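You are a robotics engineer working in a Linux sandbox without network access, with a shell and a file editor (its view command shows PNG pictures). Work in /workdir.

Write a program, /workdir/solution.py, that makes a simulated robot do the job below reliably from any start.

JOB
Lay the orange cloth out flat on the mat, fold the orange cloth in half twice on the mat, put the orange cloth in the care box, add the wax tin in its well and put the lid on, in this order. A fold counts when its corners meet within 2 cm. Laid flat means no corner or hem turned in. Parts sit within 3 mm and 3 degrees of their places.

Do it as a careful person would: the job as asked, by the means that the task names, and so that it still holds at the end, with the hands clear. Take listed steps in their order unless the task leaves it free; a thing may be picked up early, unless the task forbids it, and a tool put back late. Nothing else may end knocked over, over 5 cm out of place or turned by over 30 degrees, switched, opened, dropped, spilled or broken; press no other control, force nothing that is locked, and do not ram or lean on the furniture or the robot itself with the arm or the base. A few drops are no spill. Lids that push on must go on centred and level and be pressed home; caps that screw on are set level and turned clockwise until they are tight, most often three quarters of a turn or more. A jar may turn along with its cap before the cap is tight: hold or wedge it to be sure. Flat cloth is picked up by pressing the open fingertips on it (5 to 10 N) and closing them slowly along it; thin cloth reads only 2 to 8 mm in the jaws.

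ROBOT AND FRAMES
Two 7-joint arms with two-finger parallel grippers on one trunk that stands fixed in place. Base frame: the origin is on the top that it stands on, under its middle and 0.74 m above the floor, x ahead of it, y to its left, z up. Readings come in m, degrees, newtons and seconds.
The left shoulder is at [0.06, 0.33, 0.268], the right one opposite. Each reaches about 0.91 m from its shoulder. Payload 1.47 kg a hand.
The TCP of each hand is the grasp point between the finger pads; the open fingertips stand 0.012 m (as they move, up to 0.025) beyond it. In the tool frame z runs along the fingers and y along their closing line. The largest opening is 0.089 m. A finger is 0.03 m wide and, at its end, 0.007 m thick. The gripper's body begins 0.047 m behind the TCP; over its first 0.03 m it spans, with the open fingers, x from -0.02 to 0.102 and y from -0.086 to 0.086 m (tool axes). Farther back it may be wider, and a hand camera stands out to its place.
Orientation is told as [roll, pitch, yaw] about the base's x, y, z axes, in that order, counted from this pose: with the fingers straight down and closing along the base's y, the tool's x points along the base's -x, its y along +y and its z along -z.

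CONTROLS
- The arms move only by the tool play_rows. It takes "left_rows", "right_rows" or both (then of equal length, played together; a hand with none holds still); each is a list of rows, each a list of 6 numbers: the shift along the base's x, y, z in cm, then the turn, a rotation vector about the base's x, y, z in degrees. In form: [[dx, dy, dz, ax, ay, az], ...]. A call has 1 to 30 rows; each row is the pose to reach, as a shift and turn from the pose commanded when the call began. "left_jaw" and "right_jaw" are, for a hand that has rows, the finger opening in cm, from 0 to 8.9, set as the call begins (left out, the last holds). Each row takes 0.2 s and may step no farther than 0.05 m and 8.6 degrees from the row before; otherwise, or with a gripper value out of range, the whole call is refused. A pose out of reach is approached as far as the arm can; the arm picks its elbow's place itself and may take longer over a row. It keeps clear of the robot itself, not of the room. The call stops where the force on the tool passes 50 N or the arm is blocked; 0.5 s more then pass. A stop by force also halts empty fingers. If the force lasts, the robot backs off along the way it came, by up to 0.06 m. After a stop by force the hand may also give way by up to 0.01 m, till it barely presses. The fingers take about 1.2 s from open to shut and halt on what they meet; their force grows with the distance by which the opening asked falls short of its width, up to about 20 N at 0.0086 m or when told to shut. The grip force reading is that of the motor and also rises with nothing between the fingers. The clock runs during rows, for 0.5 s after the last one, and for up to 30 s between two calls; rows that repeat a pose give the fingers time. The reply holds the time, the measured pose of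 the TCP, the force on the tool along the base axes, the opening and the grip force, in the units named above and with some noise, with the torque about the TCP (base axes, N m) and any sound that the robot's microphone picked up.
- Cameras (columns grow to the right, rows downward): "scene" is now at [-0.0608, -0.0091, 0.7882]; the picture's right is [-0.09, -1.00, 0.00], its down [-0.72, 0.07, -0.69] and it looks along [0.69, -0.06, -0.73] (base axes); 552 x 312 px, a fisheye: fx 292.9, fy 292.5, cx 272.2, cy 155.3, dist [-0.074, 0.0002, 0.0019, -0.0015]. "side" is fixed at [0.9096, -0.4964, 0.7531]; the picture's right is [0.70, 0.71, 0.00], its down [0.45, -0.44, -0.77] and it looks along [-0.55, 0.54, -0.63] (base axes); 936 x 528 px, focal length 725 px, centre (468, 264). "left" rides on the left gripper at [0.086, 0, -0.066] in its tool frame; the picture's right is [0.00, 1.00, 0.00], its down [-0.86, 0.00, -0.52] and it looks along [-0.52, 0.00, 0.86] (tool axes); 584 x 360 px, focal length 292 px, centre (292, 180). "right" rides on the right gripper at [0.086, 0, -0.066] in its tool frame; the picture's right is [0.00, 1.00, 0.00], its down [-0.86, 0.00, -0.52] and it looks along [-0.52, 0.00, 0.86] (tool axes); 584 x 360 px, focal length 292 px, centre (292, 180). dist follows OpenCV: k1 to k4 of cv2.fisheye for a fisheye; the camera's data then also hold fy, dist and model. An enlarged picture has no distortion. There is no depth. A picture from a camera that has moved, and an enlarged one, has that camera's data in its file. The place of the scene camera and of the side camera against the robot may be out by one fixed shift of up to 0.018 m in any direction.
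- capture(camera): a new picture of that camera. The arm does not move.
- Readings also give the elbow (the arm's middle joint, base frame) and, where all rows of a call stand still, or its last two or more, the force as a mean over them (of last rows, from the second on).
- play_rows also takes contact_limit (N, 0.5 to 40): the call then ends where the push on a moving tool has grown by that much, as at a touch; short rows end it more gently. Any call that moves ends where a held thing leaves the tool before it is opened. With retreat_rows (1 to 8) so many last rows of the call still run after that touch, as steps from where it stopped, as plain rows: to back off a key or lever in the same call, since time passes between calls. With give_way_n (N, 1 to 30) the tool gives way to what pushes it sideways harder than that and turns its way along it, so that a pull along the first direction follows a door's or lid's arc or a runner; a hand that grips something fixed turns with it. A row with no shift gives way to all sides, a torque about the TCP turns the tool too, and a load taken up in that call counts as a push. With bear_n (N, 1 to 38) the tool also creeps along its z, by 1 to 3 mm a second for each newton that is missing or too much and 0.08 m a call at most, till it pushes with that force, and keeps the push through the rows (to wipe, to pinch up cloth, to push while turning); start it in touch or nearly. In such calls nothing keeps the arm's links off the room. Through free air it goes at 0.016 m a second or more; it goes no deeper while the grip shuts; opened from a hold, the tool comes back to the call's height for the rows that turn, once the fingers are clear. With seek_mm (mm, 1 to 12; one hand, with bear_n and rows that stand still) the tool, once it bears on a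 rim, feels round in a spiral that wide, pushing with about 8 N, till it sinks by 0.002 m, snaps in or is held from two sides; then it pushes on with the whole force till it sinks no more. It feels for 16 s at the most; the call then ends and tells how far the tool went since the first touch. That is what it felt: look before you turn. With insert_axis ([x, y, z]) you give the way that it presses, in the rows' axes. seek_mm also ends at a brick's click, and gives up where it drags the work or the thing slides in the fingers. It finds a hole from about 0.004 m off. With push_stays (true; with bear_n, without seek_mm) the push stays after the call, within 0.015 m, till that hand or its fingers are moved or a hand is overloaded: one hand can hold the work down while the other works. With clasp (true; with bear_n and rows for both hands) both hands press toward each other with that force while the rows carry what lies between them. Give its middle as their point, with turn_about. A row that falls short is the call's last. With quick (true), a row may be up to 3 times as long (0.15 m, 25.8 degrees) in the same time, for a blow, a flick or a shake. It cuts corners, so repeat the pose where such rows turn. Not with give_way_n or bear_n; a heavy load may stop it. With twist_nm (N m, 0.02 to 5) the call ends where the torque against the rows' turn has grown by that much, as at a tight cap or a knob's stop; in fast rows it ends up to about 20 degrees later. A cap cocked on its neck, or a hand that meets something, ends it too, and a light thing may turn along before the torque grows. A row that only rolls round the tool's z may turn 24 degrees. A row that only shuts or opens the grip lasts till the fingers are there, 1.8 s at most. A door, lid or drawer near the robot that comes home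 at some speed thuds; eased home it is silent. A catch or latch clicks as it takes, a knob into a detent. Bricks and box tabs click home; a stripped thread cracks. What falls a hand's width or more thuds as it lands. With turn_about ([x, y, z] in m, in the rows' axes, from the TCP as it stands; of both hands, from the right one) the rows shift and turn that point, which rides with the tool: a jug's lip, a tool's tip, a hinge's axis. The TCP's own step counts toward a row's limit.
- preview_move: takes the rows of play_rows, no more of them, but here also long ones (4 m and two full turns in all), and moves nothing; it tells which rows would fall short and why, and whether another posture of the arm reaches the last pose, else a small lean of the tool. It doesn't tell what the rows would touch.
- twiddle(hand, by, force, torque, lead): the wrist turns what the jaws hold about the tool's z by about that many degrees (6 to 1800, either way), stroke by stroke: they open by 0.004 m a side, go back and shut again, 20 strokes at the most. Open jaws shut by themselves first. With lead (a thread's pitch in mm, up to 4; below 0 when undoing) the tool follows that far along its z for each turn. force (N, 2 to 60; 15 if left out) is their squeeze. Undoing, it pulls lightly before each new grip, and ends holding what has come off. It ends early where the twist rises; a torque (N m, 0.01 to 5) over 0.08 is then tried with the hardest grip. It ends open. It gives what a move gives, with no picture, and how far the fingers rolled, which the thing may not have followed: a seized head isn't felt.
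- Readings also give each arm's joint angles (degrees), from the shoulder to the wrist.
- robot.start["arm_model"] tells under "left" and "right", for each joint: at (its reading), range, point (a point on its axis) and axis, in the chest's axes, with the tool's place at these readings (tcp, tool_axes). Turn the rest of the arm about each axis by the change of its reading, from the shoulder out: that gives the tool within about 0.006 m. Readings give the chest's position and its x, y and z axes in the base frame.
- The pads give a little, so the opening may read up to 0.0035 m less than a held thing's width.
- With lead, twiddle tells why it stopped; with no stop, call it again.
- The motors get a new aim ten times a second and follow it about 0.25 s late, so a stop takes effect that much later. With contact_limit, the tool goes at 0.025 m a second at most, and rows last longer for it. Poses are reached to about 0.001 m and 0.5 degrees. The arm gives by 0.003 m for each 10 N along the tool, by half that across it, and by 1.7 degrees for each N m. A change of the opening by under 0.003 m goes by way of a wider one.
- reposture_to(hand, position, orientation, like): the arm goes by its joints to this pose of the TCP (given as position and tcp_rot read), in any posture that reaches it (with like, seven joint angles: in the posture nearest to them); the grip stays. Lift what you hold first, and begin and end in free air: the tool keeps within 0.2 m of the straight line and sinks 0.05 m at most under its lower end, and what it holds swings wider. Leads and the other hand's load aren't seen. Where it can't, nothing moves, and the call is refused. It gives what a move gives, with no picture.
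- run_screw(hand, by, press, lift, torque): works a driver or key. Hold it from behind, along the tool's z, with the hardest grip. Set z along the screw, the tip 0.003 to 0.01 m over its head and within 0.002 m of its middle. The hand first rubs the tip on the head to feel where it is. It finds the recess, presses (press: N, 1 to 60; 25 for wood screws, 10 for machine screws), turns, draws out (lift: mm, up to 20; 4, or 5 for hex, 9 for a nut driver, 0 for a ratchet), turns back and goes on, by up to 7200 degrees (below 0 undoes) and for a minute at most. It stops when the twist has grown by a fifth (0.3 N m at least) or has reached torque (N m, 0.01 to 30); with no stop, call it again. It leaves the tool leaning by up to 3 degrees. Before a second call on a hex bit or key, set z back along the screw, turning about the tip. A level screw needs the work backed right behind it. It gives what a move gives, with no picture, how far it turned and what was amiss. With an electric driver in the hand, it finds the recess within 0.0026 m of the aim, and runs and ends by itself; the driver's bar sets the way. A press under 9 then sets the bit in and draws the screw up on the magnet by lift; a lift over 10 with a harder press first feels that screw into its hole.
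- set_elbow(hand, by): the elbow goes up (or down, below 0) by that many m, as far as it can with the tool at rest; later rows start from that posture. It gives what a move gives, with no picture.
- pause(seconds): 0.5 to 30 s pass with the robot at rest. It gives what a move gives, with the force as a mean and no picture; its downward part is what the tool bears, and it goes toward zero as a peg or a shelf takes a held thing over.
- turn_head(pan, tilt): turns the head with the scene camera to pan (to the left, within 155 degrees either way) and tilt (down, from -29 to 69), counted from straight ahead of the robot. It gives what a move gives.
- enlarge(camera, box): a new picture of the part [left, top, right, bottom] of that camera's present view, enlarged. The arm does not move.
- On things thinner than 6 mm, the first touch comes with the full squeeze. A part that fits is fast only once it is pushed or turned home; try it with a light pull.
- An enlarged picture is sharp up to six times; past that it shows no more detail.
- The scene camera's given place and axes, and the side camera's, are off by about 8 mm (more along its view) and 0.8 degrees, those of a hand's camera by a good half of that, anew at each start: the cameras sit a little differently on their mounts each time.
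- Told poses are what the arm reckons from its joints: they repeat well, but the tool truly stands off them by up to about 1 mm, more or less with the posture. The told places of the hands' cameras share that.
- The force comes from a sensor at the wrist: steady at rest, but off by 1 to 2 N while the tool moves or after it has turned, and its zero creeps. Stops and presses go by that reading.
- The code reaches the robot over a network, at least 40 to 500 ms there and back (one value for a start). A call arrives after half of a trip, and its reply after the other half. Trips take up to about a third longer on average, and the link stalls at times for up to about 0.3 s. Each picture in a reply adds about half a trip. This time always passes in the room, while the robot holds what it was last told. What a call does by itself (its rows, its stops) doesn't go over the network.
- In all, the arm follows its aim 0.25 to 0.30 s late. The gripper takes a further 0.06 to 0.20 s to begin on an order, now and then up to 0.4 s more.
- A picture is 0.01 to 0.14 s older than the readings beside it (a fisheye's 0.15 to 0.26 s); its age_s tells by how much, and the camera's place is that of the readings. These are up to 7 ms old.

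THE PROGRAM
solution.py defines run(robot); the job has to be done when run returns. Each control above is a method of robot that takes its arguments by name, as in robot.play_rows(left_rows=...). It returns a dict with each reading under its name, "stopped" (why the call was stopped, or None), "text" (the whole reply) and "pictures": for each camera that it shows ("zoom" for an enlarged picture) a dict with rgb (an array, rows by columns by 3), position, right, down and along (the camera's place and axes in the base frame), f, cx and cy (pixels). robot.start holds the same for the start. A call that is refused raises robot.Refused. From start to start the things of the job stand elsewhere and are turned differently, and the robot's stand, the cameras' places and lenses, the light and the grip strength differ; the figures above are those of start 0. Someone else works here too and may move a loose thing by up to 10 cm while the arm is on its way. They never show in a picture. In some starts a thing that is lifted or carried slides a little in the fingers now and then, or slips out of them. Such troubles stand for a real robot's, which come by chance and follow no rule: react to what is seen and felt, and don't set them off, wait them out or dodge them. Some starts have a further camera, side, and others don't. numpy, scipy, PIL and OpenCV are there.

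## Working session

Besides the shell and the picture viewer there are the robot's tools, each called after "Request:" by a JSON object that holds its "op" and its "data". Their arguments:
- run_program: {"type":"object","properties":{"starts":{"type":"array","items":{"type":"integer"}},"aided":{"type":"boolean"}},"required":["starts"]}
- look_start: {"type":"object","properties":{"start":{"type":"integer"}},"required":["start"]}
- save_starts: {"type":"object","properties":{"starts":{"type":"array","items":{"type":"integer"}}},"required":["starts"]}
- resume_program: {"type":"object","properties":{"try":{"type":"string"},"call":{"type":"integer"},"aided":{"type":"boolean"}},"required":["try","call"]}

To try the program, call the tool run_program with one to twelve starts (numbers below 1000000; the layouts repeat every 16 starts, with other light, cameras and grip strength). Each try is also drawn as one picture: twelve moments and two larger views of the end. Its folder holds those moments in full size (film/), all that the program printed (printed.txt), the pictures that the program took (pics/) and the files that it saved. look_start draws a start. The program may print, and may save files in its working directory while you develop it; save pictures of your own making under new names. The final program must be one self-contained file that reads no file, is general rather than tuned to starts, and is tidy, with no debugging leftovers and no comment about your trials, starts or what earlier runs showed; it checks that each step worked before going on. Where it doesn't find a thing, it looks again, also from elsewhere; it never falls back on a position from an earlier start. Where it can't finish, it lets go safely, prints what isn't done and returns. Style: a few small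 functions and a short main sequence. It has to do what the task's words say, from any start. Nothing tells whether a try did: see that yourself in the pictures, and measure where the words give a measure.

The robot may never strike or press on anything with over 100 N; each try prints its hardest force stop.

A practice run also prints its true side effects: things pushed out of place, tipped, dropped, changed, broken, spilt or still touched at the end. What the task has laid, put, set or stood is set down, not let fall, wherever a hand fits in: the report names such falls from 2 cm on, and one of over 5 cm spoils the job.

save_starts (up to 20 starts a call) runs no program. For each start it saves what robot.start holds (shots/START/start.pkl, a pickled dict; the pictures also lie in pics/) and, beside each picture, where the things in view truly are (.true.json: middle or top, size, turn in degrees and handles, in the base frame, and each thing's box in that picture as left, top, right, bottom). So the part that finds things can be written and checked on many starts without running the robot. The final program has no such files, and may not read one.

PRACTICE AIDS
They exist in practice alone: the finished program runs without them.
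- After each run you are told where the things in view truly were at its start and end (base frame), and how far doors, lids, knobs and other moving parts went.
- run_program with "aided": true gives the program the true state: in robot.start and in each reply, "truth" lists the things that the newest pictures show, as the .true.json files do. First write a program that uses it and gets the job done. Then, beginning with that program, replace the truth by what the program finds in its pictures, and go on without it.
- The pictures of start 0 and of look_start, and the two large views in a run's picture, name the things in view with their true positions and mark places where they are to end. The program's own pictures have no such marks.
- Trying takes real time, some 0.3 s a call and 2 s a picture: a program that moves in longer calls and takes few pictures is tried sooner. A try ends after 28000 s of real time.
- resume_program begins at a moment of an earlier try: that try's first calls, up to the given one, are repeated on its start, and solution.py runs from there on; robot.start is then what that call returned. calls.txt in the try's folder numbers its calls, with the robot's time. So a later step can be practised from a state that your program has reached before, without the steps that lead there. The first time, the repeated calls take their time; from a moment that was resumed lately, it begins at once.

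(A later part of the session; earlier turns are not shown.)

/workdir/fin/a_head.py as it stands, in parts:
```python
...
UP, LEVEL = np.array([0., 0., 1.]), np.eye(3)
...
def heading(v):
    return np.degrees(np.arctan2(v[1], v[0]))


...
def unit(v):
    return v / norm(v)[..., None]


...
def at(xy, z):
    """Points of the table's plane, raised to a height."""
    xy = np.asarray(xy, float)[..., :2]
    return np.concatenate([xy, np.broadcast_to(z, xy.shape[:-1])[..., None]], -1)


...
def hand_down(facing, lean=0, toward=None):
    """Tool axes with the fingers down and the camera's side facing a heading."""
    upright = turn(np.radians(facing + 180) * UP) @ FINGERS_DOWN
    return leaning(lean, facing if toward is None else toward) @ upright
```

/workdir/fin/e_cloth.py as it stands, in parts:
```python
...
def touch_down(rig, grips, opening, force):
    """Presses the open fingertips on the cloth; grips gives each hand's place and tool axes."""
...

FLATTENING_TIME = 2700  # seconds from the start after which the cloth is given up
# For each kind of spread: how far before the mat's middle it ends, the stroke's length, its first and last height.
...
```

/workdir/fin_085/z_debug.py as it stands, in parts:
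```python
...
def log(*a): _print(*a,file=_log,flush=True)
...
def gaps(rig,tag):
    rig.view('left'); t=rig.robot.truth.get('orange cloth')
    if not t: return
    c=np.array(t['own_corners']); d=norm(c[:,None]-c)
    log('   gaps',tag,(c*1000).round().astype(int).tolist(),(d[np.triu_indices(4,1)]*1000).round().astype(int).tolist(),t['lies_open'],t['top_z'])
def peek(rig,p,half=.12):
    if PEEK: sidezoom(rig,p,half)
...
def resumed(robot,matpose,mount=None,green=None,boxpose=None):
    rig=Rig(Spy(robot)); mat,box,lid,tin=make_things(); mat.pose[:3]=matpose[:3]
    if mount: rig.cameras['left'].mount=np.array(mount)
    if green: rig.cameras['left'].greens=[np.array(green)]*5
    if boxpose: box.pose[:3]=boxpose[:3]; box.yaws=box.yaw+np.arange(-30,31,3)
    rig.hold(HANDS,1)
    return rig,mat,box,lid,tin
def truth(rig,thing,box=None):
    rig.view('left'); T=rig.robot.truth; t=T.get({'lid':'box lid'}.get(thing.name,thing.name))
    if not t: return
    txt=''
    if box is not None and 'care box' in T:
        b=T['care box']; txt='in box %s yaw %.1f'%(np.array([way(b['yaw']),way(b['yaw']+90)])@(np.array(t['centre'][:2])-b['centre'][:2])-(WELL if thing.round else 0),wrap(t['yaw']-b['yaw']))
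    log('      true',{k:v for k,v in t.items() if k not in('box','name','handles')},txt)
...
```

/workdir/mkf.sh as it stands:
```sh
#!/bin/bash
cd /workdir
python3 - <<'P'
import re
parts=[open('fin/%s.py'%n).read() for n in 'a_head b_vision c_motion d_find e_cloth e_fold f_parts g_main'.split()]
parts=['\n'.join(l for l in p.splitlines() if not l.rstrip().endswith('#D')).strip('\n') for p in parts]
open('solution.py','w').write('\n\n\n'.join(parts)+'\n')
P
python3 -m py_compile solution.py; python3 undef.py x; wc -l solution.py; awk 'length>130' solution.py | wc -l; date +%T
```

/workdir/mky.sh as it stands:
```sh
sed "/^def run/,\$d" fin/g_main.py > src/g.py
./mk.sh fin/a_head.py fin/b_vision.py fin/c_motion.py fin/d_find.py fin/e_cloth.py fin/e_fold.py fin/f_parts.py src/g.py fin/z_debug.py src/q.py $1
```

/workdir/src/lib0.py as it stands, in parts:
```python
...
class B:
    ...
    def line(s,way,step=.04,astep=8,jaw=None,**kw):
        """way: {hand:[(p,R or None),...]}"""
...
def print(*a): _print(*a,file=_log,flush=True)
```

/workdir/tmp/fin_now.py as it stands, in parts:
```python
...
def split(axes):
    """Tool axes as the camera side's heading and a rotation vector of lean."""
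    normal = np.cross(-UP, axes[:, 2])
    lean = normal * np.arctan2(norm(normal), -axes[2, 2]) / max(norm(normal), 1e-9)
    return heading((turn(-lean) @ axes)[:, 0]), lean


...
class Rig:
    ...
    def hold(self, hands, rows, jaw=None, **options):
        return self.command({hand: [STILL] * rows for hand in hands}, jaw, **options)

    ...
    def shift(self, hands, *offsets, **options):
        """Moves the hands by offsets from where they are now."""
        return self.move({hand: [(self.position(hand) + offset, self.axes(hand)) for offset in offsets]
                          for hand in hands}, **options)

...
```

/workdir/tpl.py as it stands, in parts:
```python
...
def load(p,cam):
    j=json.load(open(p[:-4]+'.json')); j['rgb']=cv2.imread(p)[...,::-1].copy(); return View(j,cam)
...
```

```bash
cd /workdir && sed -n 1,54p fin/z_debug.py | cut -c1-200; cat src/q.py | head -20; cat mk.sh; grep -n "^def press" -A22 fin/c_motion.py fin/e_cloth.py | cut -d- -f3-; grep -n "^def slide" -A10 fin/*.py | cut -d- -f3-; grep -n "def make_things" -A14 fin/*.py | cut -d- -f3-; grep -n "class Rig" -A30 fin/c_motion.py | cut -d- -f2-; grep -n "def look(" -A22 fin/c_motion.py | cut -d- -f2-; grep -n "^def survey" -A28 fin/*.py | cut -d- -f3-
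```

```text
# ======== debug wrapper (not part of the final program)
import pickle
np.set_printoptions(precision=4, suppress=True, linewidth=160)
_log=open('log.txt','w'); _tr=open('trace.txt','w'); _print=print
def log(*a): _print(*a,file=_log,flush=True)
class Spy:
    def __init__(s,robot): s.r=robot; s.start=robot.start; s.Refused=robot.Refused; s.truth={}; s.take(robot.start); s.n=0; s.clock=0
    def take(s,r):
        for t in r.get('truth') or []: s.truth[t['name']+('' if 'centre' in t else '_top')]=t
    def __getattr__(s,name):
        f=getattr(s.r,name)
        def g(**k):
            r=f(**k); s.n+=1; s.take(r)
            if 'left_position' in r and name not in('capture','enlarge','preview_move'):
                s.clock=r['clock']; _tr.write('%.1f '%r['clock']+' | '.join('%s %s F%s o%s q%s'%tuple(r[h+k] for k in ('_position','_tcp_rot','_contact_force','_opening','_joint angles')) for h in HAN
            if r.get('stopped'): log('   STOP #%d'%s.n,r['clock'],r['stopped'][:130])
            return r
        return g
def sidezoom(rig,p,half=.07,cam='side'):
    if 'side' not in rig.robot.start['pictures'] and not hasattr(rig,'sp'):
        try: rig.sp=rig.robot.capture(camera='side')['pictures']['side']
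        except Exception: return
    sp=rig.sp if hasattr(rig,'sp') else rig.robot.start['pictures']['side']
    d=np.array(p,float)-sp['position']; z=d@sp['along']; c=np.array([d@sp['right'],d@sp['down']])*sp['f']/z+[sp['cx'],sp['cy']]; k=half*sp['f']/z
    try: rig.robot.enlarge(camera='side',box=[int(v) for v in (max(0,c[0]-k*1.77),max(0,c[1]-k),min(935,c[0]+k*1.77),min(527,c[1]+k))])
    except Exception as e: log('zoom refused')
def st(rig,tag,hs=HANDS): log('  ',tag,*['%s F%s o=%.4f'%(rig.tip(h),rig.state[h+'_contact_force'],rig.opening(h)) for h in hs],'t',rig.state['clock'],'#',rig.robot.n)
def true_pose(rig,thing):
    t=rig.robot.truth.get({'mat':'mat_top','lid':'box lid'}.get(thing.name,thing.name))
    if not t: return np.zeros(6)
    return np.r_[t.get('centre',t.get('top'))[:2],t['yaw'],0,0,0]
_N=[0]
def own(rig,tag=''):
    t=rig.robot.truth.get('orange cloth')
    if not t: return None
    c=np.array(t['own_corners']); log('   own',tag,t['own_corners'],t['lies_open'],t['top_z']); return c
def dbg(rig,cloth,grips,w,txt,half=.27):
    g=Map(cloth.middle,half,.001,.005); im=np.ascontiguousarray(g.draw(cloth.view,cloth.view.rgb)[::-1,::-1].transpose(1,0,2))
    I=lambda p:tuple((g.size-1-g.pixel(p)[::-1]).round().astype(int).tolist())
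    for t,a,_ in cloth.tips(): cv2.putText(im,'%d'%a,I(t),0,.6,(255,255,255),2)
    log('#%d call %d t %.0f'%(_N[0],rig.robot.n,rig.state['clock']),txt,'share %.3f'%cloth.share); c=own(rig)
    if cloth.share>.2: q=cloth.quad(); log('   quad',norm(q-np.roll(q,1,0)),norm(q[:,None]-cloth.outline).min(1))
    if c is not None:
        for k,p in enumerate(c): cv2.circle(im,I(p),6,(0,255,255),2)
    for h,(p,R) in grips.items():
        x,y=unit(R[:2,0]),unit(R[:2,1])
        for sg in (-1,1): cv2.line(im,I(p+sg*y*(w/2+.0035)-x*.015),I(p+sg*y*(w/2+.0035)+x*.015),(255,0,255) if h=='left' else (60,120,255),6)
    cv2.putText(im,txt,(5,g.size-10),0,1.3,(255,255,0),3)
    cv2.imwrite('dbg_%02d.png'%_N[0],im[...,::-1]); _N[0]+=1
def quick(robot):
    rig=Rig(Spy(robot)); mat,box,lid,tin=make_things()
    views=survey(rig,mat,[box,lid,tin]); log('mat',mat.pose.tolist(),rig.cameras['left'].mount.tolist(),rig.cameras['left'].greens[0].tolist(),'box',box.pose.tolist(),'lid',lid.pose.tolist(),'tin',tin
    return rig,mat,box,lid,tin,views
MOVES=30
PEEK=False
#!/bin/bash
cd /workdir; cat "$@" > solution.py; python3 -m py_compile solution.py; python3 undef.py; date +%T
fin/c_motion.py:202:def press(rig, hands, force):
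    for _ in range(4):
        rig.hold(hands, 2, bear_n=force)
        if all(rig.force(hand)[2] > .55 * force for hand in hands):
            return


fin/c_motion.py:196:def slide(rig, hands, offset, force, rows=3, jaw=None):
    """Moves the fingertips along the surface that they press on, by one offset or by one for each hand."""
    return rig.command({hand: [[*100 * whole * (k + 1) / rows, 0, 0, 0, 0] for k in range(rows)]
                        for hand, whole in zip(hands, np.broadcast_to(offset, (len(hands), 2)))}, jaw, bear_n=force)


def press(rig, hands, force):
    for _ in range(4):
        rig.hold(hands, 2, bear_n=force)
        if all(rig.force(hand)[2] > .55 * force for hand in hands):
            return
fin/b_vision.py:201:def make_things():
    mat = Thing('mat', 'mat', (.39, .39), 0, .003, [
        ('mat', True, patch(-.19, .19, -.19, .19)),
        ('table', True, band(.195, .195, .015)), ('table', False, band(.17, .17, .02))])
    box = Thing('care box', 'wood', (.211, .262), 0, .056, [
        ('wood', True, band(.095, .121, .01)), ('wood', True, patch(-.105, .105, .121, .131)),
        ('mat', False, patch(-.1, .1, -.125, .06)), ('wood', False, patch(-.085, .055, .075, .115)),
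        ('table', False, patch(-.1, .1, -.125, .06)), ('table', False, patch(-.095, .095, .07, .13)),
        ('wood', False, band(.11, .135, .02))])
    lid = Thing('lid', 'wood', (.211, .262), .005, .013, [
        ('wood', True, patch(-.085, .085, -.11, .11)), ('wood', True, band(.085, .11, .02)),
        ('wood', False, band(.107, .133, .015))], rises=(.03, .055))
    tin = Thing('wax tin', 'brass', (.046, .046), .032, .032, [
        ('brass', True, lambda x, y: np.hypot(x, y) < .021),
        ('brass', False, lambda x, y: abs(np.hypot(x, y) - .04) < .008)], round=True)
51:class Rig:
    """The robot's controls in terms of poses: (TCP position, tool axes)."""

    def __init__(self, robot):
        self.robot, self.state = robot, robot.start
        self.cameras = {hand: Camera(hand) for hand in HANDS}

    def position(self, hand):
        return np.array(self.state[hand + '_position'], float)

    def axes(self, hand):
        return Rotation.from_euler('xyz', self.state[hand + '_tcp_rot'], degrees=True).as_matrix() @ FINGERS_DOWN

    def pose(self, hand):
        return self.position(hand), self.axes(hand)

    def opening(self, hand):
        return self.state[hand + '_opening']

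    def force(self, hand):
        return np.array(self.state[hand + '_contact_force'], float)

    def tip(self, hand):
        return self.position(hand) + self.axes(hand)[:, 2] * finger_reach(self.opening(hand))

    def command(self, rows, jaw=None, **options):
        """One call of play_rows; returns why it stopped, or an empty text."""
        for hand in rows:
            options[hand + '_rows'] = np.round(rows[hand], 3).tolist()
            if jaw is not None:
                options[hand + '_jaw'] = round(100 * jaw, 2)
179:    def look(self, hand, xy, height, twist=0, lean=24):
        """A view from above a point, or from as near to that as the arm comfortably gets."""
        side = bearing(hand, xy)
        axes = hand_down(side + twist, lean)
        for radius in sorted(np.arange(.25, .75, .01), key=lambda r: abs(r - norm(xy - SHOULDER[hand]))):
            position = at(SHOULDER[hand] + radius * way(side), height) - axes @ CAMERA_IN_TOOL
            if .2 < stretch(hand, position, axes) < .6:
                break
        self.travel({hand: (position, axes)}, WIDE)
        return self.view(hand)


def let_go(rig, hands, opening, rise=.1):
    rig.hold(hands, 2, jaw=opening)
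    rig.shift(hands, .02 * UP, rise * UP, step=.035)


def slide(rig, hands, offset, force, rows=3, jaw=None):
    """Moves the fingertips along the surface that they press on, by one offset or by one for each hand."""
    return rig.command({hand: [[*100 * whole * (k + 1) / rows, 0, 0, 0, 0] for k in range(rows)]
                        for hand, whole in zip(hands, np.broadcast_to(offset, (len(hands), 2)))}, jaw, bear_n=force)


fin/d_find.py:69:def survey(rig, mat, box, loose):
    """Finds the mat and the box, calibrates the left camera, and notes roughly where the loose things are."""
    for views in wide_searches(rig):
        if locate(mat, views, *WORK_AREA) > .65:
            break
    else:
        raise Trouble('the mat was not found')
    park(rig, 'right')
    spot = SHOULDER['left'] + max(.33, norm(mat.xy - SHOULDER['left'])) * unit(mat.xy - SHOULDER['left'])
    views = views + [rig.look('left', spot, .5, -65), rig.look('left', spot, .45, 65)]
    refine(mat, [view for view in views if view.camera is rig.cameras['left']], calibrate=True)
    face_front(mat, views)
    for thing in (box, *loose):
        locate(thing, views, *WORK_AREA)
    turn_by_print(box, find(rig, box), 1)
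    box.yaws = box.yaw + np.arange(-30, 31, 3)


def fit_share(thing, view):
    """Fits the thing; a lid counts only if it is wood all over and nowhere below the table."""
    share = refine(thing, [view])
    if thing.rises:
        face = thing.solid(Map(np.zeros(2), 1, .05, 0).points[..., :2] * .9 * thing.half, thing.top)
        seen = sample(view.clear, view.project(face)) > .5
        wood = sample(view.like(thing.colour), view.project(face)) > .1
        log('      face %.2f %.3f' % ((wood & seen).sum() / max(seen.sum(), 1), face[..., 2].min())) #D
        share *= (wood & seen).sum() > .85 * seen.sum() and face[..., 2].min() > .003
    return share, thing.pose
```

```bash
cd /workdir && cat > src/x10.py <<'E'
PEEK=True
def shot(rig,tag,p):
    gaps(rig,tag); peek(rig,at(p,.012),.05)
def run(robot):
    rig,mat,box,lid,tin=resumed(robot,[.403,.064,45],None,None,[.66,.266,45])
    gaps(rig,'start')
    t=rig.robot.truth['orange cloth']; c=np.array(t['own_corners']); mid=np.array(t['centre'][:2])
    corner=c[:,:2].mean(0); inward=unit(mid-corner); peek(rig,at(corner,.012),.05); peek(rig,at(mid,.012),.1)
    toward=heading(-inward); log('toward',toward)
    for d in (.015,.04):
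        touch_down(rig,{'left':(corner+d*inward,hand_down(toward-45))},.01,4)
        shot(rig,'pressed %.3f'%d,corner)
        rig.shift(['left'],.02*UP,.06*UP)
        rig.hold(['left'],5)
        shot(rig,'patted %.3f'%d,corner)
    print(open('log.txt').read())
E
sed -i 's/^MOVES=30//' src/q.py; ./mky.sh src/x10.py
```

```text
04:34:11
```

Request:
{"op": "resume_program", "data": {"try": "085_start81", "call": 216, "aided": true}}

```text
start 81: the program ran to its end; ended at 512 s after 25 calls; force stops 0; side effects: none; picture: runs/086_start81/film.png
truly, at the start (base frame, m): orange cloth middle [0.193, -0.182, 0.018], its own corners [[0.171, -0.296, 0.004], [0.229, -0.208, 0.002], [0.15, -0.085, 0.001], [0.113, -0.187, 0.023]], 25% lying open; mat top [0.403, 0.064, 0.003], turned 45.0 degrees; care box top [0.681, 0.245, 0.005], turned 45.0 degrees; wax tin middle [0.107, -0.023, 0.016], turned 157.0 degrees; box lid middle [0.485, 0.556, 0.02], turned -18.0 degrees; oil flask middle [0.57, 0.312, 0.018], turned 45.0 degrees; care box middle [0.66, 0.266, 0.028], turned 45.0 degrees
truly, at the end (base frame, m): orange cloth middle [0.683, 0.25, 0.009], its own corners [[0.781, 0.26, 0.009], [0.781, 0.261, 0.007], [0.781, 0.267, 0.006], [0.768, 0.271, 0.022]], 26% lying open; mat top [0.403, 0.064, 0.003], turned 45.0 degrees; care box top [0.681, 0.245, 0.005], turned 45.0 degrees; wax tin middle [0.107, -0.023, 0.016], turned 157.0 degrees; box lid middle [0.485, 0.556, 0.02], turned -18.0 degrees; care box middle [0.66, 0.266, 0.028], turned 45.0 degrees; oil flask middle [0.57, 0.312, 0.018], turned 45.0 degrees
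   gaps start [[781, 260, 9], [781, 261, 7], [781, 267, 6], [767, 271, 24]] [2, 8, 23, 6, 24, 23] 0.26 0.024
toward 8.871411183606304
   gaps pressed 0.015 [[782, 259, 8], [781, 261, 7], [782, 267, 6], [773, 271, 9]] [2, 8, 15, 6, 13, 10] 0.26 0.024
   gaps patted 0.015 [[781, 260, 9], [781, 261, 7], [781, 267, 6], [768, 271, 23]] [2, 8, 22, 6, 23, 22] 0.26 0.024
   gaps pressed 0.040 [[782, 259, 11], [781, 261, 9], [782, 267, 7], [768, 269, 22]] [3, 9, 20, 6, 20, 21] 0.26 0.024
   gaps patted 0.040 [[781, 260, 9], [781, 261, 7], [781, 267, 6], [768, 271, 22]] [2, 8, 21, 6, 22, 21] 0.26 0.024
```

```bash
cd /workdir; ls runs/086_start81/pics; python - <<'E'
from PIL import Image, ImageDraw
import glob,os
P=sorted(glob.glob('runs/086_start81/pics/*.png'))
P=[p for p in P if int(os.path.basename(p).split('_')[0])>250][-12:] or P[-12:]
W=Image.new('RGB',(640*3,380*4))
for k,p in enumerate(P):
    im=Image.open(p).convert('RGB').resize((640,380),Image.LANCZOS); ImageDraw.Draw(im).text((5,5),os.path.basename(p),fill=(255,255,0)); W.paste(im,(640*(k%3),380*(k//3)))
W.save('tmp/pat086.png')
E
```

```text
260_left.json
260_left.png
261_side.json
261_side.png
262_zoom.json
262_zoom.png
263_zoom.json
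263_zoom.png
269_left.json
269_left.png
270_zoom.json
270_zoom.png
273_left.json
273_left.png
274_zoom.json
274_zoom.png
279_left.json
279_left.png
280_zoom.json
280_zoom.png
283_left.json
283_left.png
284_zoom.json
284_zoom.png
```

View /workdir/tmp/pat086.png

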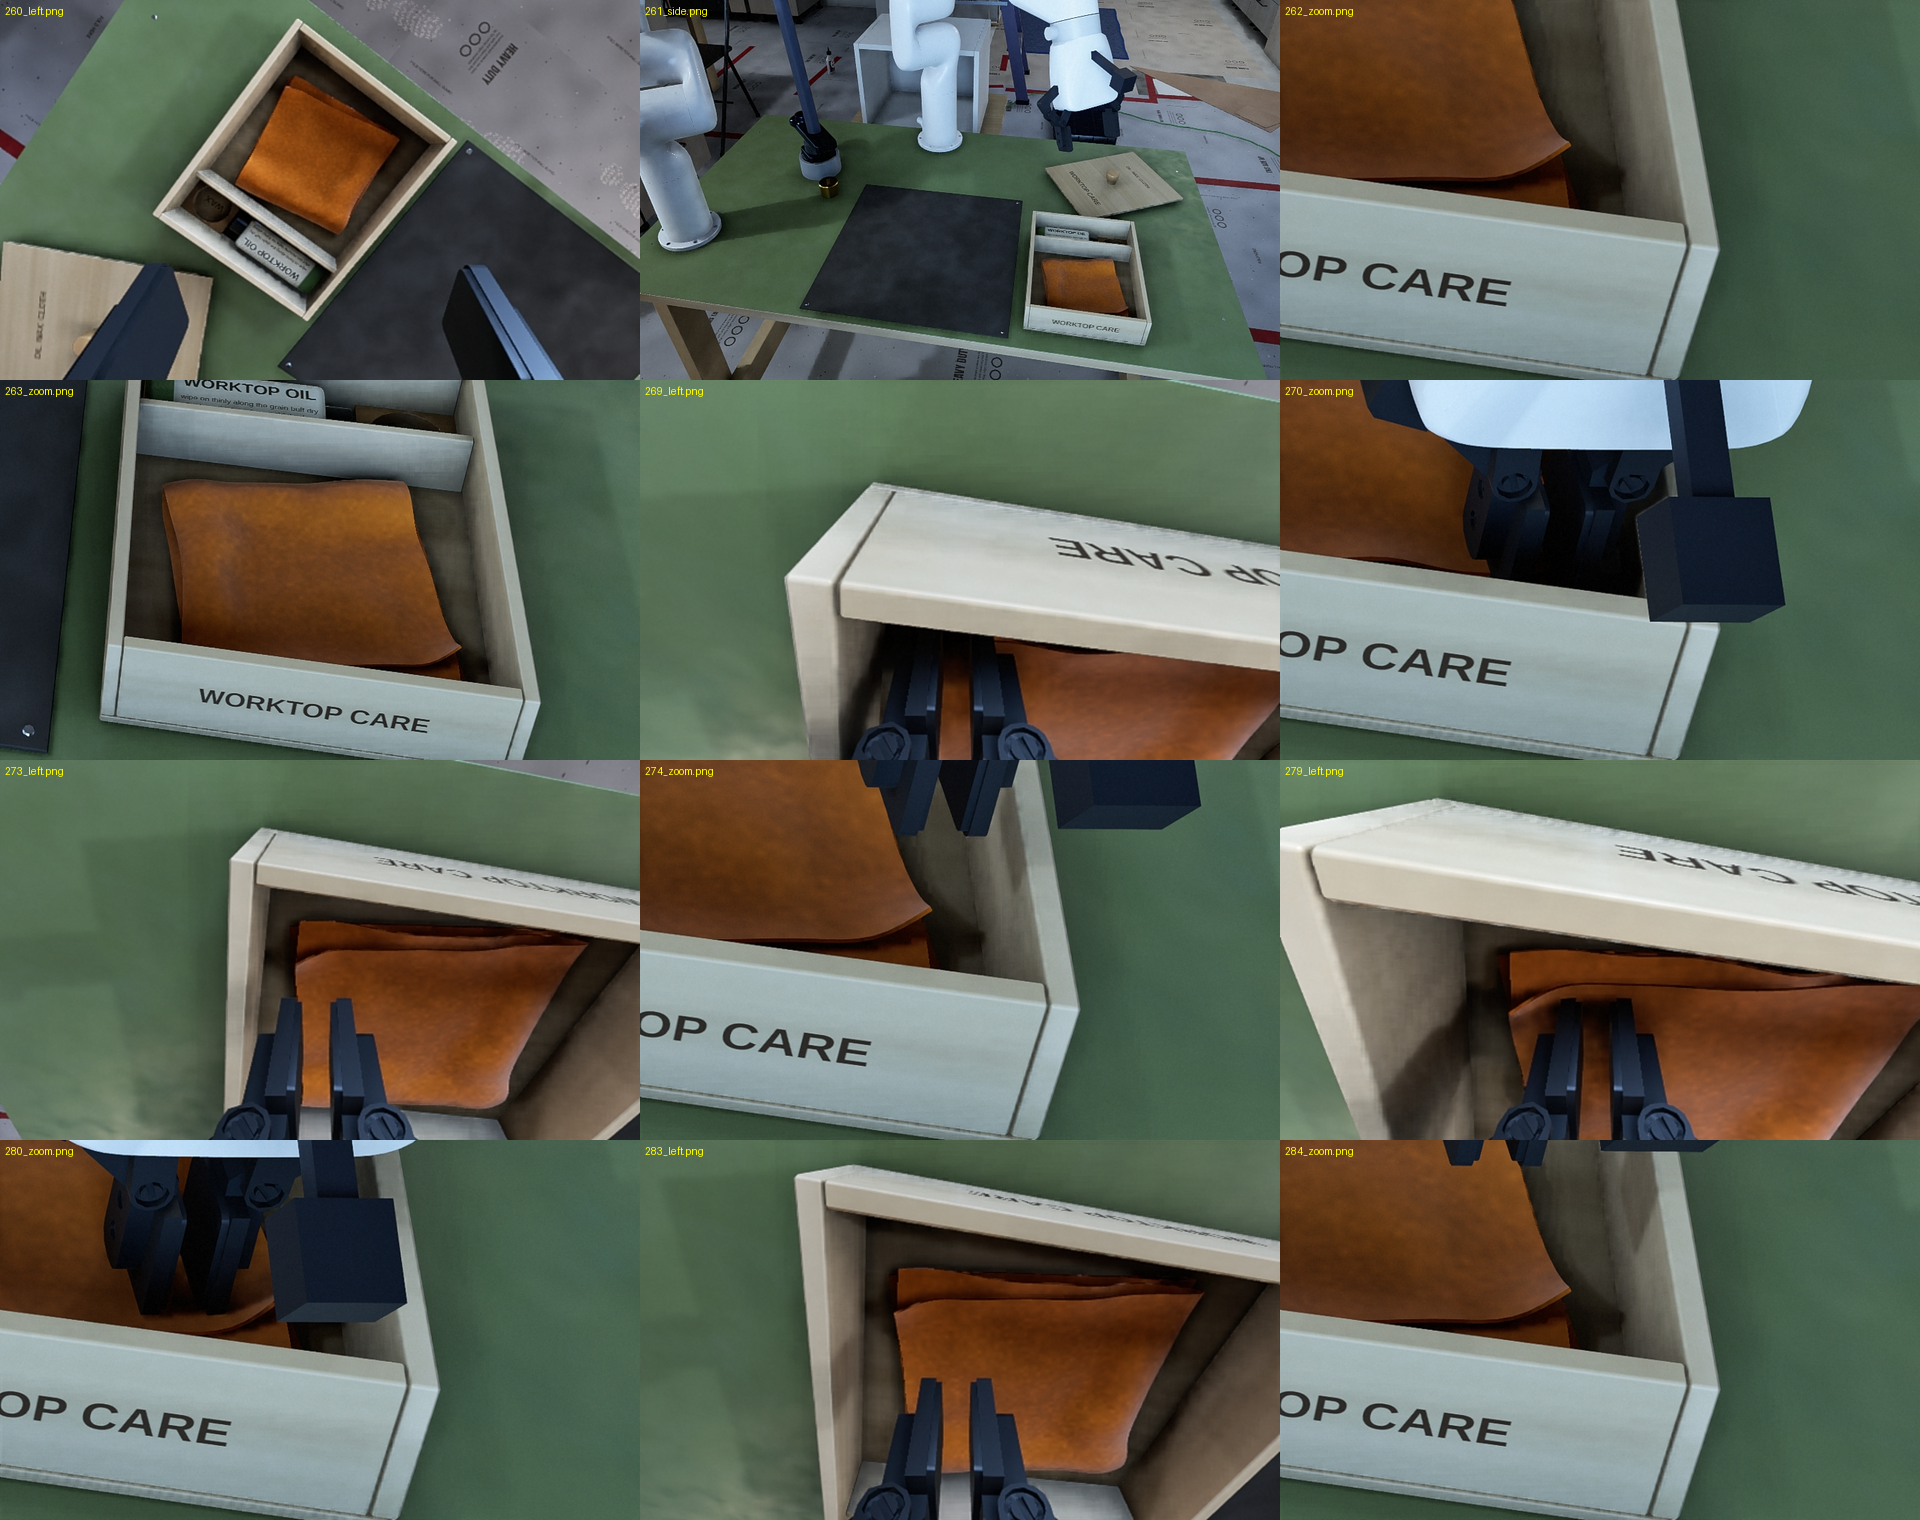

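```bash
cd /workdir && cat > src/x10.py <<'E'
PEEK=False
def run(robot):
    rig,mat,box,lid,tin=resumed(robot,[.403,.064,45],None,None,[.66,.266,45])
    gaps(rig,'start')
    t=rig.robot.truth['orange cloth']; c=np.array(t['own_corners']); mid=np.array(t['centre'][:2])
    corner=c[:,:2].mean(0); inward=unit(mid-corner)
    toward=heading(-inward)
    touch_down(rig,{'left':(corner+.018*inward,hand_down(toward-45))},.01,10)
    rig.hold(['left'],30,bear_n=10); rig.hold(['left'],30,bear_n=10); rig.hold(['left'],15,bear_n=10)
    gaps(rig,'pressed')
    rig.shift(['left'],.02*UP,.04*UP)
    rig.hold(['left'],3)
    gaps(rig,'long press')
    rig.hold(['left'],15)
    gaps(rig,'later')
    print(open('log.txt').read())
E
./mky.sh src/x10.py
```

```text
04:49:55
```

Request:
{"op": "resume_program", "data": {"try": "085_start81", "call": 216, "aided": true}}

```text
start 81: the program ran to its end; ended at 519 s after 15 calls; force stops 0; side effects: none; picture: runs/087_start81/film.png
truly, at the start (base frame, m): orange cloth middle [0.193, -0.182, 0.018], its own corners [[0.171, -0.296, 0.004], [0.229, -0.208, 0.002], [0.15, -0.085, 0.001], [0.113, -0.187, 0.023]], 25% lying open; mat top [0.403, 0.064, 0.003], turned 45.0 degrees; care box top [0.681, 0.245, 0.005], turned 45.0 degrees; wax tin middle [0.107, -0.023, 0.016], turned 157.0 degrees; box lid middle [0.485, 0.556, 0.02], turned -18.0 degrees; oil flask middle [0.57, 0.312, 0.018], turned 45.0 degrees; care box middle [0.66, 0.266, 0.028], turned 45.0 degrees
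truly, at the end (base frame, m): orange cloth middle [0.684, 0.249, 0.009], its own corners [[0.782, 0.26, 0.009], [0.781, 0.261, 0.007], [0.782, 0.267, 0.006], [0.769, 0.271, 0.021]], 26% lying open; mat top [0.403, 0.064, 0.003], turned 45.0 degrees; care box top [0.681, 0.245, 0.005], turned 45.0 degrees; wax tin middle [0.107, -0.023, 0.016], turned 157.0 degrees; box lid middle [0.485, 0.556, 0.02], turned -18.0 degrees; care box middle [0.661, 0.266, 0.028], turned 45.0 degrees; oil flask middle [0.57, 0.312, 0.018], turned 45.0 degrees
   gaps start [[781, 260, 9], [781, 261, 7], [781, 267, 6], [767, 271, 24]] [2, 8, 23, 6, 24, 23] 0.26 0.024
   gaps pressed [[784, 259, 8], [783, 260, 7], [784, 266, 6], [775, 270, 9]] [2, 7, 14, 6, 13, 10] 0.26 0.023
   gaps long press [[782, 260, 9], [781, 261, 7], [782, 267, 6], [769, 271, 21]] [2, 8, 21, 6, 21, 20] 0.26 0.024
   gaps later [[782, 260, 9], [781, 261, 7], [782, 267, 6], [769, 271, 21]] [2, 8, 21, 6, 21, 20] 0.26 0.024
```

```bash
cd /workdir && cp tmp/final_085.py solution.py
```

```text
(no output)
```

```bash
cd /workdir && sed -i 's/^FLATTENING_TIME = 2700/FLATTENING_TIME = 5400/' fin/e_cloth.py && ./mkf.sh && cp solution.py tmp/final_long.py && diff tmp/final_085.py tmp/final_long.py; sed -i 's/^FLATTENING_TIME = 5400/FLATTENING_TIME = 900/' solution.py && python -m py_compile solution.py && diff tmp/final_long.py solution.py
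```

```text
unused ['run']
1484 solution.py
1
04:52:19
872c872
< FLATTENING_TIME = 2700  # seconds from the start after which the cloth is given up
---
> FLATTENING_TIME = 5400  # seconds from the start after which the cloth is given up
872c872
< FLATTENING_TIME = 5400  # seconds from the start after which the cloth is given up
---
> FLATTENING_TIME = 900  # seconds from the start after which the cloth is given up
```

Request:
{"op": "run_program", "data": {"starts": [86,87]}}

```text
start 86: the program ran to its end; ended at 735 s after 341 calls; force stops 0; side effects: none; picture: runs/088_start86/film.png
truly, at the start (base frame, m): orange cloth middle [0.228, -0.233, 0.019], its own corners [[0.193, -0.342, 0.003], [0.236, -0.241, 0.001], [0.18, -0.147, 0.001], [0.177, -0.265, 0.046]], 23% lying open; mat top [0.403, 0.064, 0.003], turned 45.0 degrees; care box top [0.681, 0.245, 0.005], turned 45.0 degrees; wax tin middle [0.246, 0.36, 0.016], turned -136.0 degrees; box lid middle [0.442, 0.51, 0.02], turned -124.0 degrees; oil flask middle [0.57, 0.312, 0.018], turned 45.0 degrees; care box middle [0.66, 0.266, 0.028], turned 45.0 degrees
truly, at the end (base frame, m): orange cloth middle [0.691, 0.253, 0.01], its own corners [[0.789, 0.26, 0.006], [0.782, 0.26, 0.023], [0.789, 0.254, 0.01], [0.789, 0.254, 0.007]], 27% lying open; mat top [0.403, 0.064, 0.003], turned 45.0 degrees; care box top [0.681, 0.245, 0.005], turned 45.0 degrees; wax tin middle [0.641, 0.383, 0.021], turned 144.0 degrees; box lid middle [0.661, 0.265, 0.07], turned 45.0 degrees; oil flask middle [0.57, 0.312, 0.018], turned 45.0 degrees
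Beginning the step again, because the wax tin was not caught.
Beginning the step again, because the wax tin was not caught.

start 87: the program ran to its end; ended at 576 s after 284 calls; force stops 1, the hardest at 50 N; side effects: none; picture: runs/088_start87/film.png
truly, at the start (base frame, m): orange cloth middle [0.209, -0.176, 0.02], its own corners [[0.148, -0.266, 0.006], [0.24, -0.213, 0.002], [0.208, -0.081, 0.001], [0.164, -0.203, 0.064]], 23% lying open; mat top [0.403, 0.064, 0.003], turned 45.0 degrees; care box top [0.681, 0.245, 0.005], turned 45.0 degrees; wax tin middle [0.094, 0.063, 0.016], turned -118.0 degrees; box lid middle [0.473, 0.528, 0.02], turned -26.0 degrees; oil flask middle [0.57, 0.312, 0.018], turned 45.0 degrees; care box middle [0.66, 0.266, 0.028], turned 45.0 degrees
truly, at the end (base frame, m): orange cloth middle [0.679, 0.241, 0.009], its own corners [[0.777, 0.25, 0.006], [0.777, 0.242, 0.007], [0.781, 0.239, 0.009], [0.773, 0.246, 0.012]], 27% lying open; mat top [0.403, 0.064, 0.003], turned 45.0 degrees; care box top [0.68, 0.244, 0.005], turned 46.0 degrees; wax tin middle [0.636, 0.38, 0.021], turned -82.0 degrees; box lid middle [0.659, 0.265, 0.07], turned 46.0 degrees; oil flask middle [0.566, 0.307, 0.018], turned 46.0 degrees
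```

```bash
cd /workdir && cp tmp/final_long.py solution.py && python -m py_compile solution.py && grep -n "^FLATTENING_TIME" solution.py
```

```text
872:FLATTENING_TIME = 5400  # seconds from the start after which the cloth is given up
```

View /workdir/runs/088_start86/film.png

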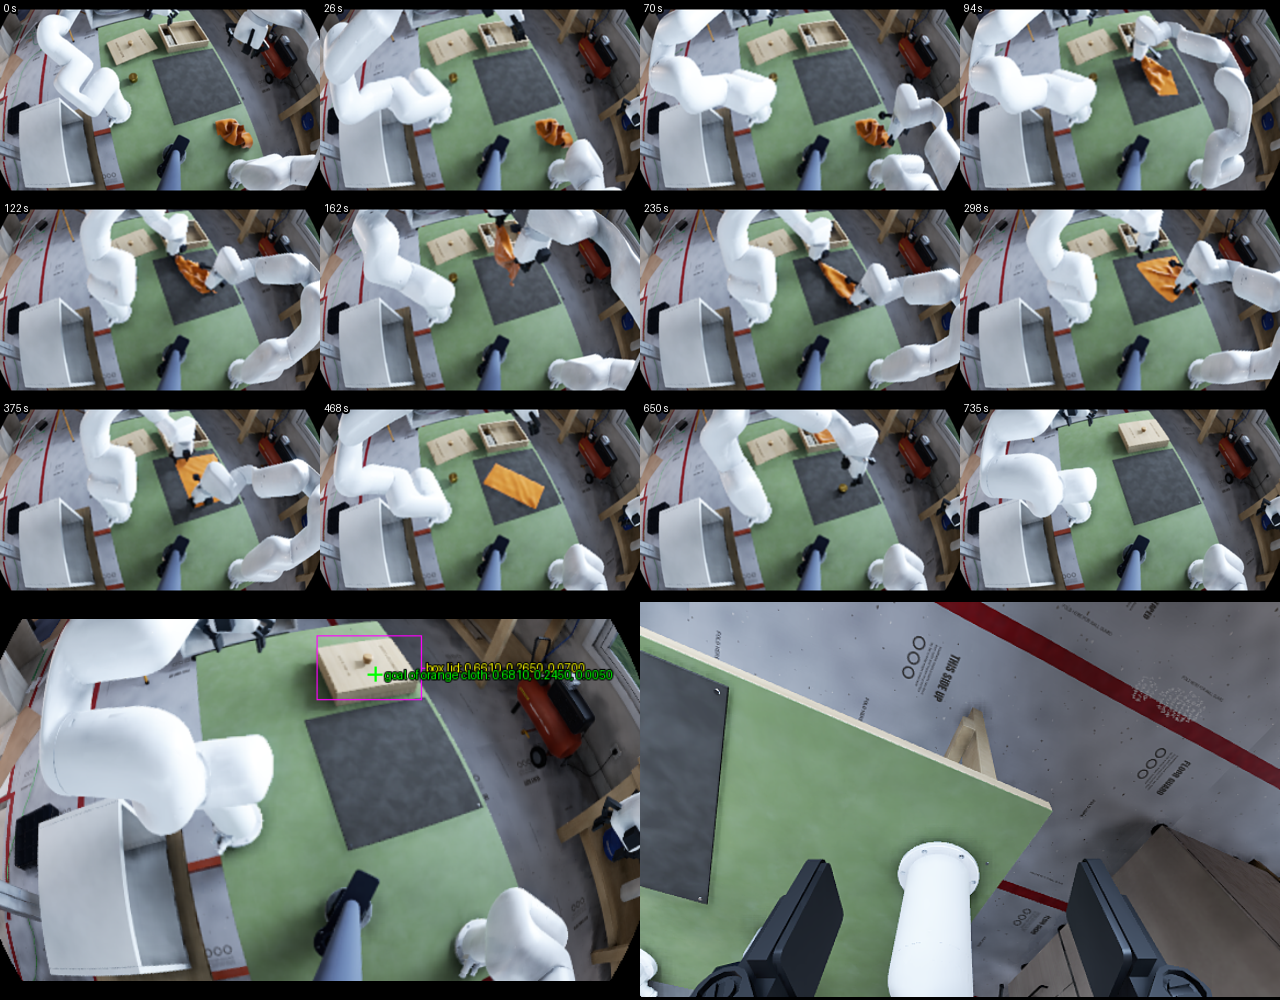

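View /workdir/runs/085_start85/film.png

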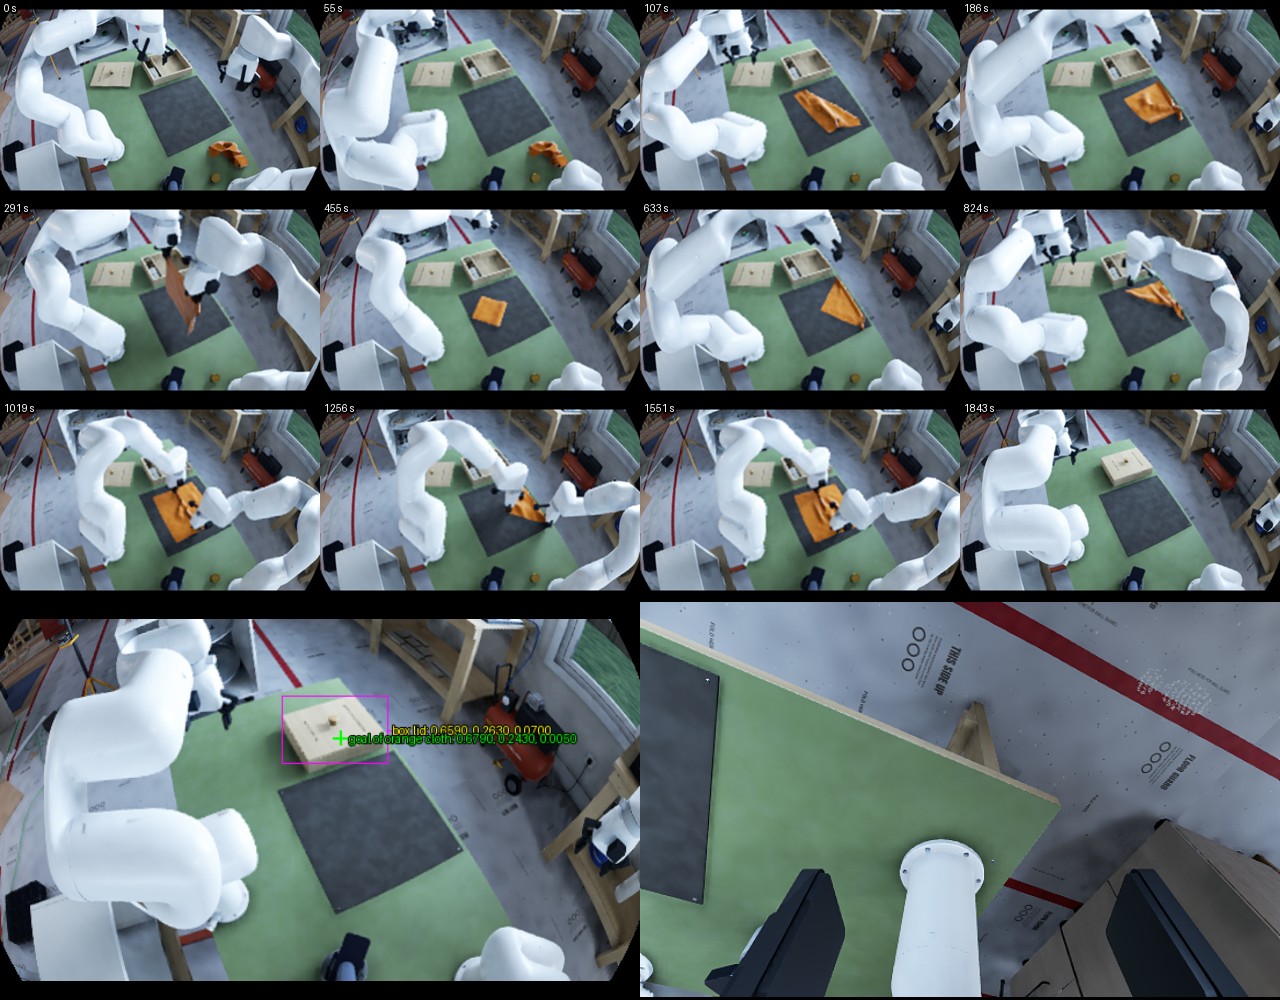

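```bash
cd /workdir && grep -n "WELL" solution.py | head; grep -n -E "#D|open\(|pickle|imwrite|\btruth\b|log\(|dbg|start [0-9]|trial" solution.py | grep -v "np.log" | head; grep -n "^import\|^from" solution.py; tail -22 solution.py; python - <<'E'
import json,glob
for f in sorted(glob.glob('start0/pics/*.true.json'))[:1]+sorted(glob.glob('shots/*/pics/*side*.true.json'))[:1]:
    print(f); print(json.dumps(json.load(open(f)))[:2500])
E
grep -n "^def put_tin" -A45 solution.py
```

```text
1194:WELL = np.array([.0673, .0963])
1325:    foot = at(box.point(WELL - [.0014, 0]), BOX_FLOOR + .002 + TIN_WIDTH / 2 * np.sin(np.radians(TIN_ROLL)))
1382:    tin.pose[:4] = *box.point(WELL), 0, BOX_FLOOR
1391:        if norm(tin.xy - box.point(WELL)) < .02 and not tin.fallen or fetch_tin(rig, tin, view, box, lid, mat):
82:# Colours as log(red/green), log(blue/green) against the table's own colour: middle and spread.
2:from collections import namedtuple
3:from contextlib import suppress
4:from itertools import permutations, product
6:import cv2
7:import numpy as np
8:from scipy.ndimage import gaussian_filter1d, minimum_filter1d
9:from scipy.optimize import least_squares
10:from scipy.spatial.transform import Rotation


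def stow_cloth(rig, mat, box, chance):
    """Lays the cloth flat, folds it twice and packs it."""
    flat = lay_flat(rig, mat, box, chance)
    half = fold_once(rig, flat, mat, folding_spot(mat, box))
    pack(rig, fold_again(rig, half), box)


def run(robot):
    rig, (mat, box, lid, tin) = Rig(robot), make_things()
    to_do = ['cloth laid flat, folded and packed', 'wax tin in its well', 'lid on']
    try:
        persist(rig, 2, survey, mat, box, [lid, tin])
        steps = ((10, stow_cloth, mat, box, np.random.default_rng(0)),
                 (8, put_tin, tin, box, lid, mat), (10, put_lid, lid, box, mat))
        for step in steps:
            persist(rig, *step)
            to_do.pop(0)
        make_safe(rig)
    except Trouble as trouble:
        print(f'Stopped, because {trouble}. Not done: {"; ".join(to_do)}.')
shots/0/pics/000_side.true.json
{"time_s": 0.0, "things": [{"name": "orange cloth", "centre": [0.223, -0.203, 0.02], "corners": [[0.149, -0.285, 0.018], [0.296, -0.207, 0.021], [0.286, -0.102, 0.006], [0.142, -0.234, 0.021]], "top_z": 0.055, "own_corners": [[0.155, -0.285, 0.001], [0.232, -0.215, 0.001], [0.22, -0.117, 0.001], [0.168, -0.154, 0.034]], "lies_open": 0.22, "box": [195, 315, 365, 396]}, {"name": "mat", "top": [0.403, 0.064, 0.003], "size": [0.39, 0.39], "yaw": 45.0}, {"name": "care box", "top": [0.681, 0.245, 0.005], "size": [0.191, 0.183], "yaw": 45.0}, {"name": "wax tin", "centre": [0.056, -0.077, 0.016], "size": [0.046, 0.046, 0.032], "yaw": 25.0, "tilt": 0, "foot_top_z": [0.0, 0.032], "box": [272, 250, 303, 282]}, {"name": "box lid", "centre": [0.394, 0.484, 0.02], "size": [0.211, 0.262, 0.039], "yaw": -58.0, "tilt": 0, "foot_top_z": [0.0, 0.039], "box": [580, 174, 740, 263]}, {"name": "oil flask", "centre": [0.57, 0.312, 0.018], "size":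 [0.126, 0.04, 0.026], "yaw": 45.0, "tilt": 0, "foot_top_z": [0.005, 0.031], "box": [658, 291, 740, 304]}]}
1386:def put_tin(rig, tin, box, lid, mat):
1387-    """Stands the tin in its well and presses it home."""
1388-    find(rig, box)
1389-    for _ in range(4):
1390-        view = find(rig, tin)
1391-        if norm(tin.xy - box.point(WELL)) < .02 and not tin.fallen or fetch_tin(rig, tin, view, box, lid, mat):
1392-            break
1393-    else:
1394-        raise Trouble('the wax tin did not get to its well')
1395-    seated = press_home(rig, at(tin.xy, BOX_FLOOR + tin.top), box.yaw - 90, 5)
1396-    if not seated:
1397-        raise Trouble('the wax tin does not sit in its well')
1398-
1399-
1400-def lid_plans(lid, box):
1401-    """Grips on the knob from which the lid can be turned and set on the box, as (cost, grip, goal)."""
1402-    for pitch in pitches(30):
1403-        for pose in grasps('left', lid, KNOB_GRIP, KNOB_WIDTH, [pitch], range(-135, 136, 15)):
1404-            goal = moved(lid, pose, at(box.xy, box.top - PLUG_DEPTH), box.yaw - lid.yaw)
1405-            if in_reach('left', goal):
1406-                yield abs(pitch) + .05 * max(abs(twist_of('left', pose)), abs(twist_of('left', goal))), pose, goal
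1407-
1408-
1409-def find_lid(rig, lid, box, mat):
1410-    """Measures the lid; if it has come to lie on something, it is first laid on the mat."""
1411-    view = find(rig, lid)
1412-    if lid.pose[3] > .012:
1413-        take(rig, 'left', lid, next(grasps('left', lid, KNOB_GRIP, KNOB_WIDTH, pitches(30)), None), KNOB_WIDTH)
1414-        put_on_mat(rig, 'left', lid, mat, [box])
1415-        view = find(rig, lid)
1416-    lid.pose[3:] = mat.top * (mat.distance(lid.xy) == 0), 0, 0
1417-    turn_by_print(lid, view, -1)
1418-
1419-
1420-def put_lid(rig, lid, box, mat):
1421-    """Sets the lid on the box and presses it home; if it does not go in, it is laid on the mat."""
1422-    find_lid(rig, lid, box, mat)
1423-    find(rig, box)
1424-    find_lid(rig, lid, box, mat)
1425-    _, pose, goal = min(lid_plans(lid, box), key=lambda plan: plan[0], default=(0, None, None))
1426-    take(rig, 'left', lid, pose, KNOB_WIDTH)
1427-    carry(rig, 'left', lid, goal, [box])
1428-    short = set_down(rig, 'left', goal)
1429-    lid.pose = box.pose + [0, 0, 0, box.top - PLUG_DEPTH, 0, 0]
1430-    if not rub_home(rig, lid.pose[3] + KNOB_GRIP, 6, .004):
1431-        put_on_mat(rig, 'left', lid, mat, [box])
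```

```bash
cd /workdir && python - <<'E'
import json,numpy as np,cv2
out=[]
for d,f,mid,yaw in (('085_start76','287_zoom',(.329,.455),90),('085_start79','196_zoom',(.329,.505),90),('085_start82','195_zoom',(.66,.266),45)):
    c=json.load(open(f'runs/{d}/pics/{f}.json')); im=cv2.imread(f'runs/{d}/pics/{f}.png')
    if not out: print(c)
    a=np.radians(yaw); M=np.array([[np.cos(a),-np.sin(a)],[np.sin(a),np.cos(a)]])
    g=np.arange(-.04,.04,.000125); X,Y=np.meshgrid(g+.0673,-g+.0963)
    P=np.dstack([np.dstack([X,Y])@M.T+mid,np.full(X.shape,.015)])-c['position']
    z=P@c['along']; u=P@c['right']/z*c['f']+c['cx']; v=P@c['down']/z*c['f']+c['cy']
    o=cv2.remap(im,u.astype('f4'),v.astype('f4'),cv2.INTER_CUBIC)
    o=(255*(o/255.)**.6).astype('u1')
    for k in range(0,640,40): cv2.line(o,(k,630),(k,640),(0,255,255),1); cv2.line(o,(0,k),(10,k),(0,255,255),1)
    out.append(o)
cv2.imwrite('tmp/well.png',np.hstack(out))
E
```

```text
{'position': [0.3559, 0.4541, 0.3998], 'right': [0.3835, -0.9235, -0.0036], 'down': [-0.9157, -0.3808, 0.1282], 'along': [-0.1198, -0.0458, -0.9918], 'f': 539.9, 'cx': 295.7, 'cy': 251.1, 'age_s': 0.039}
```

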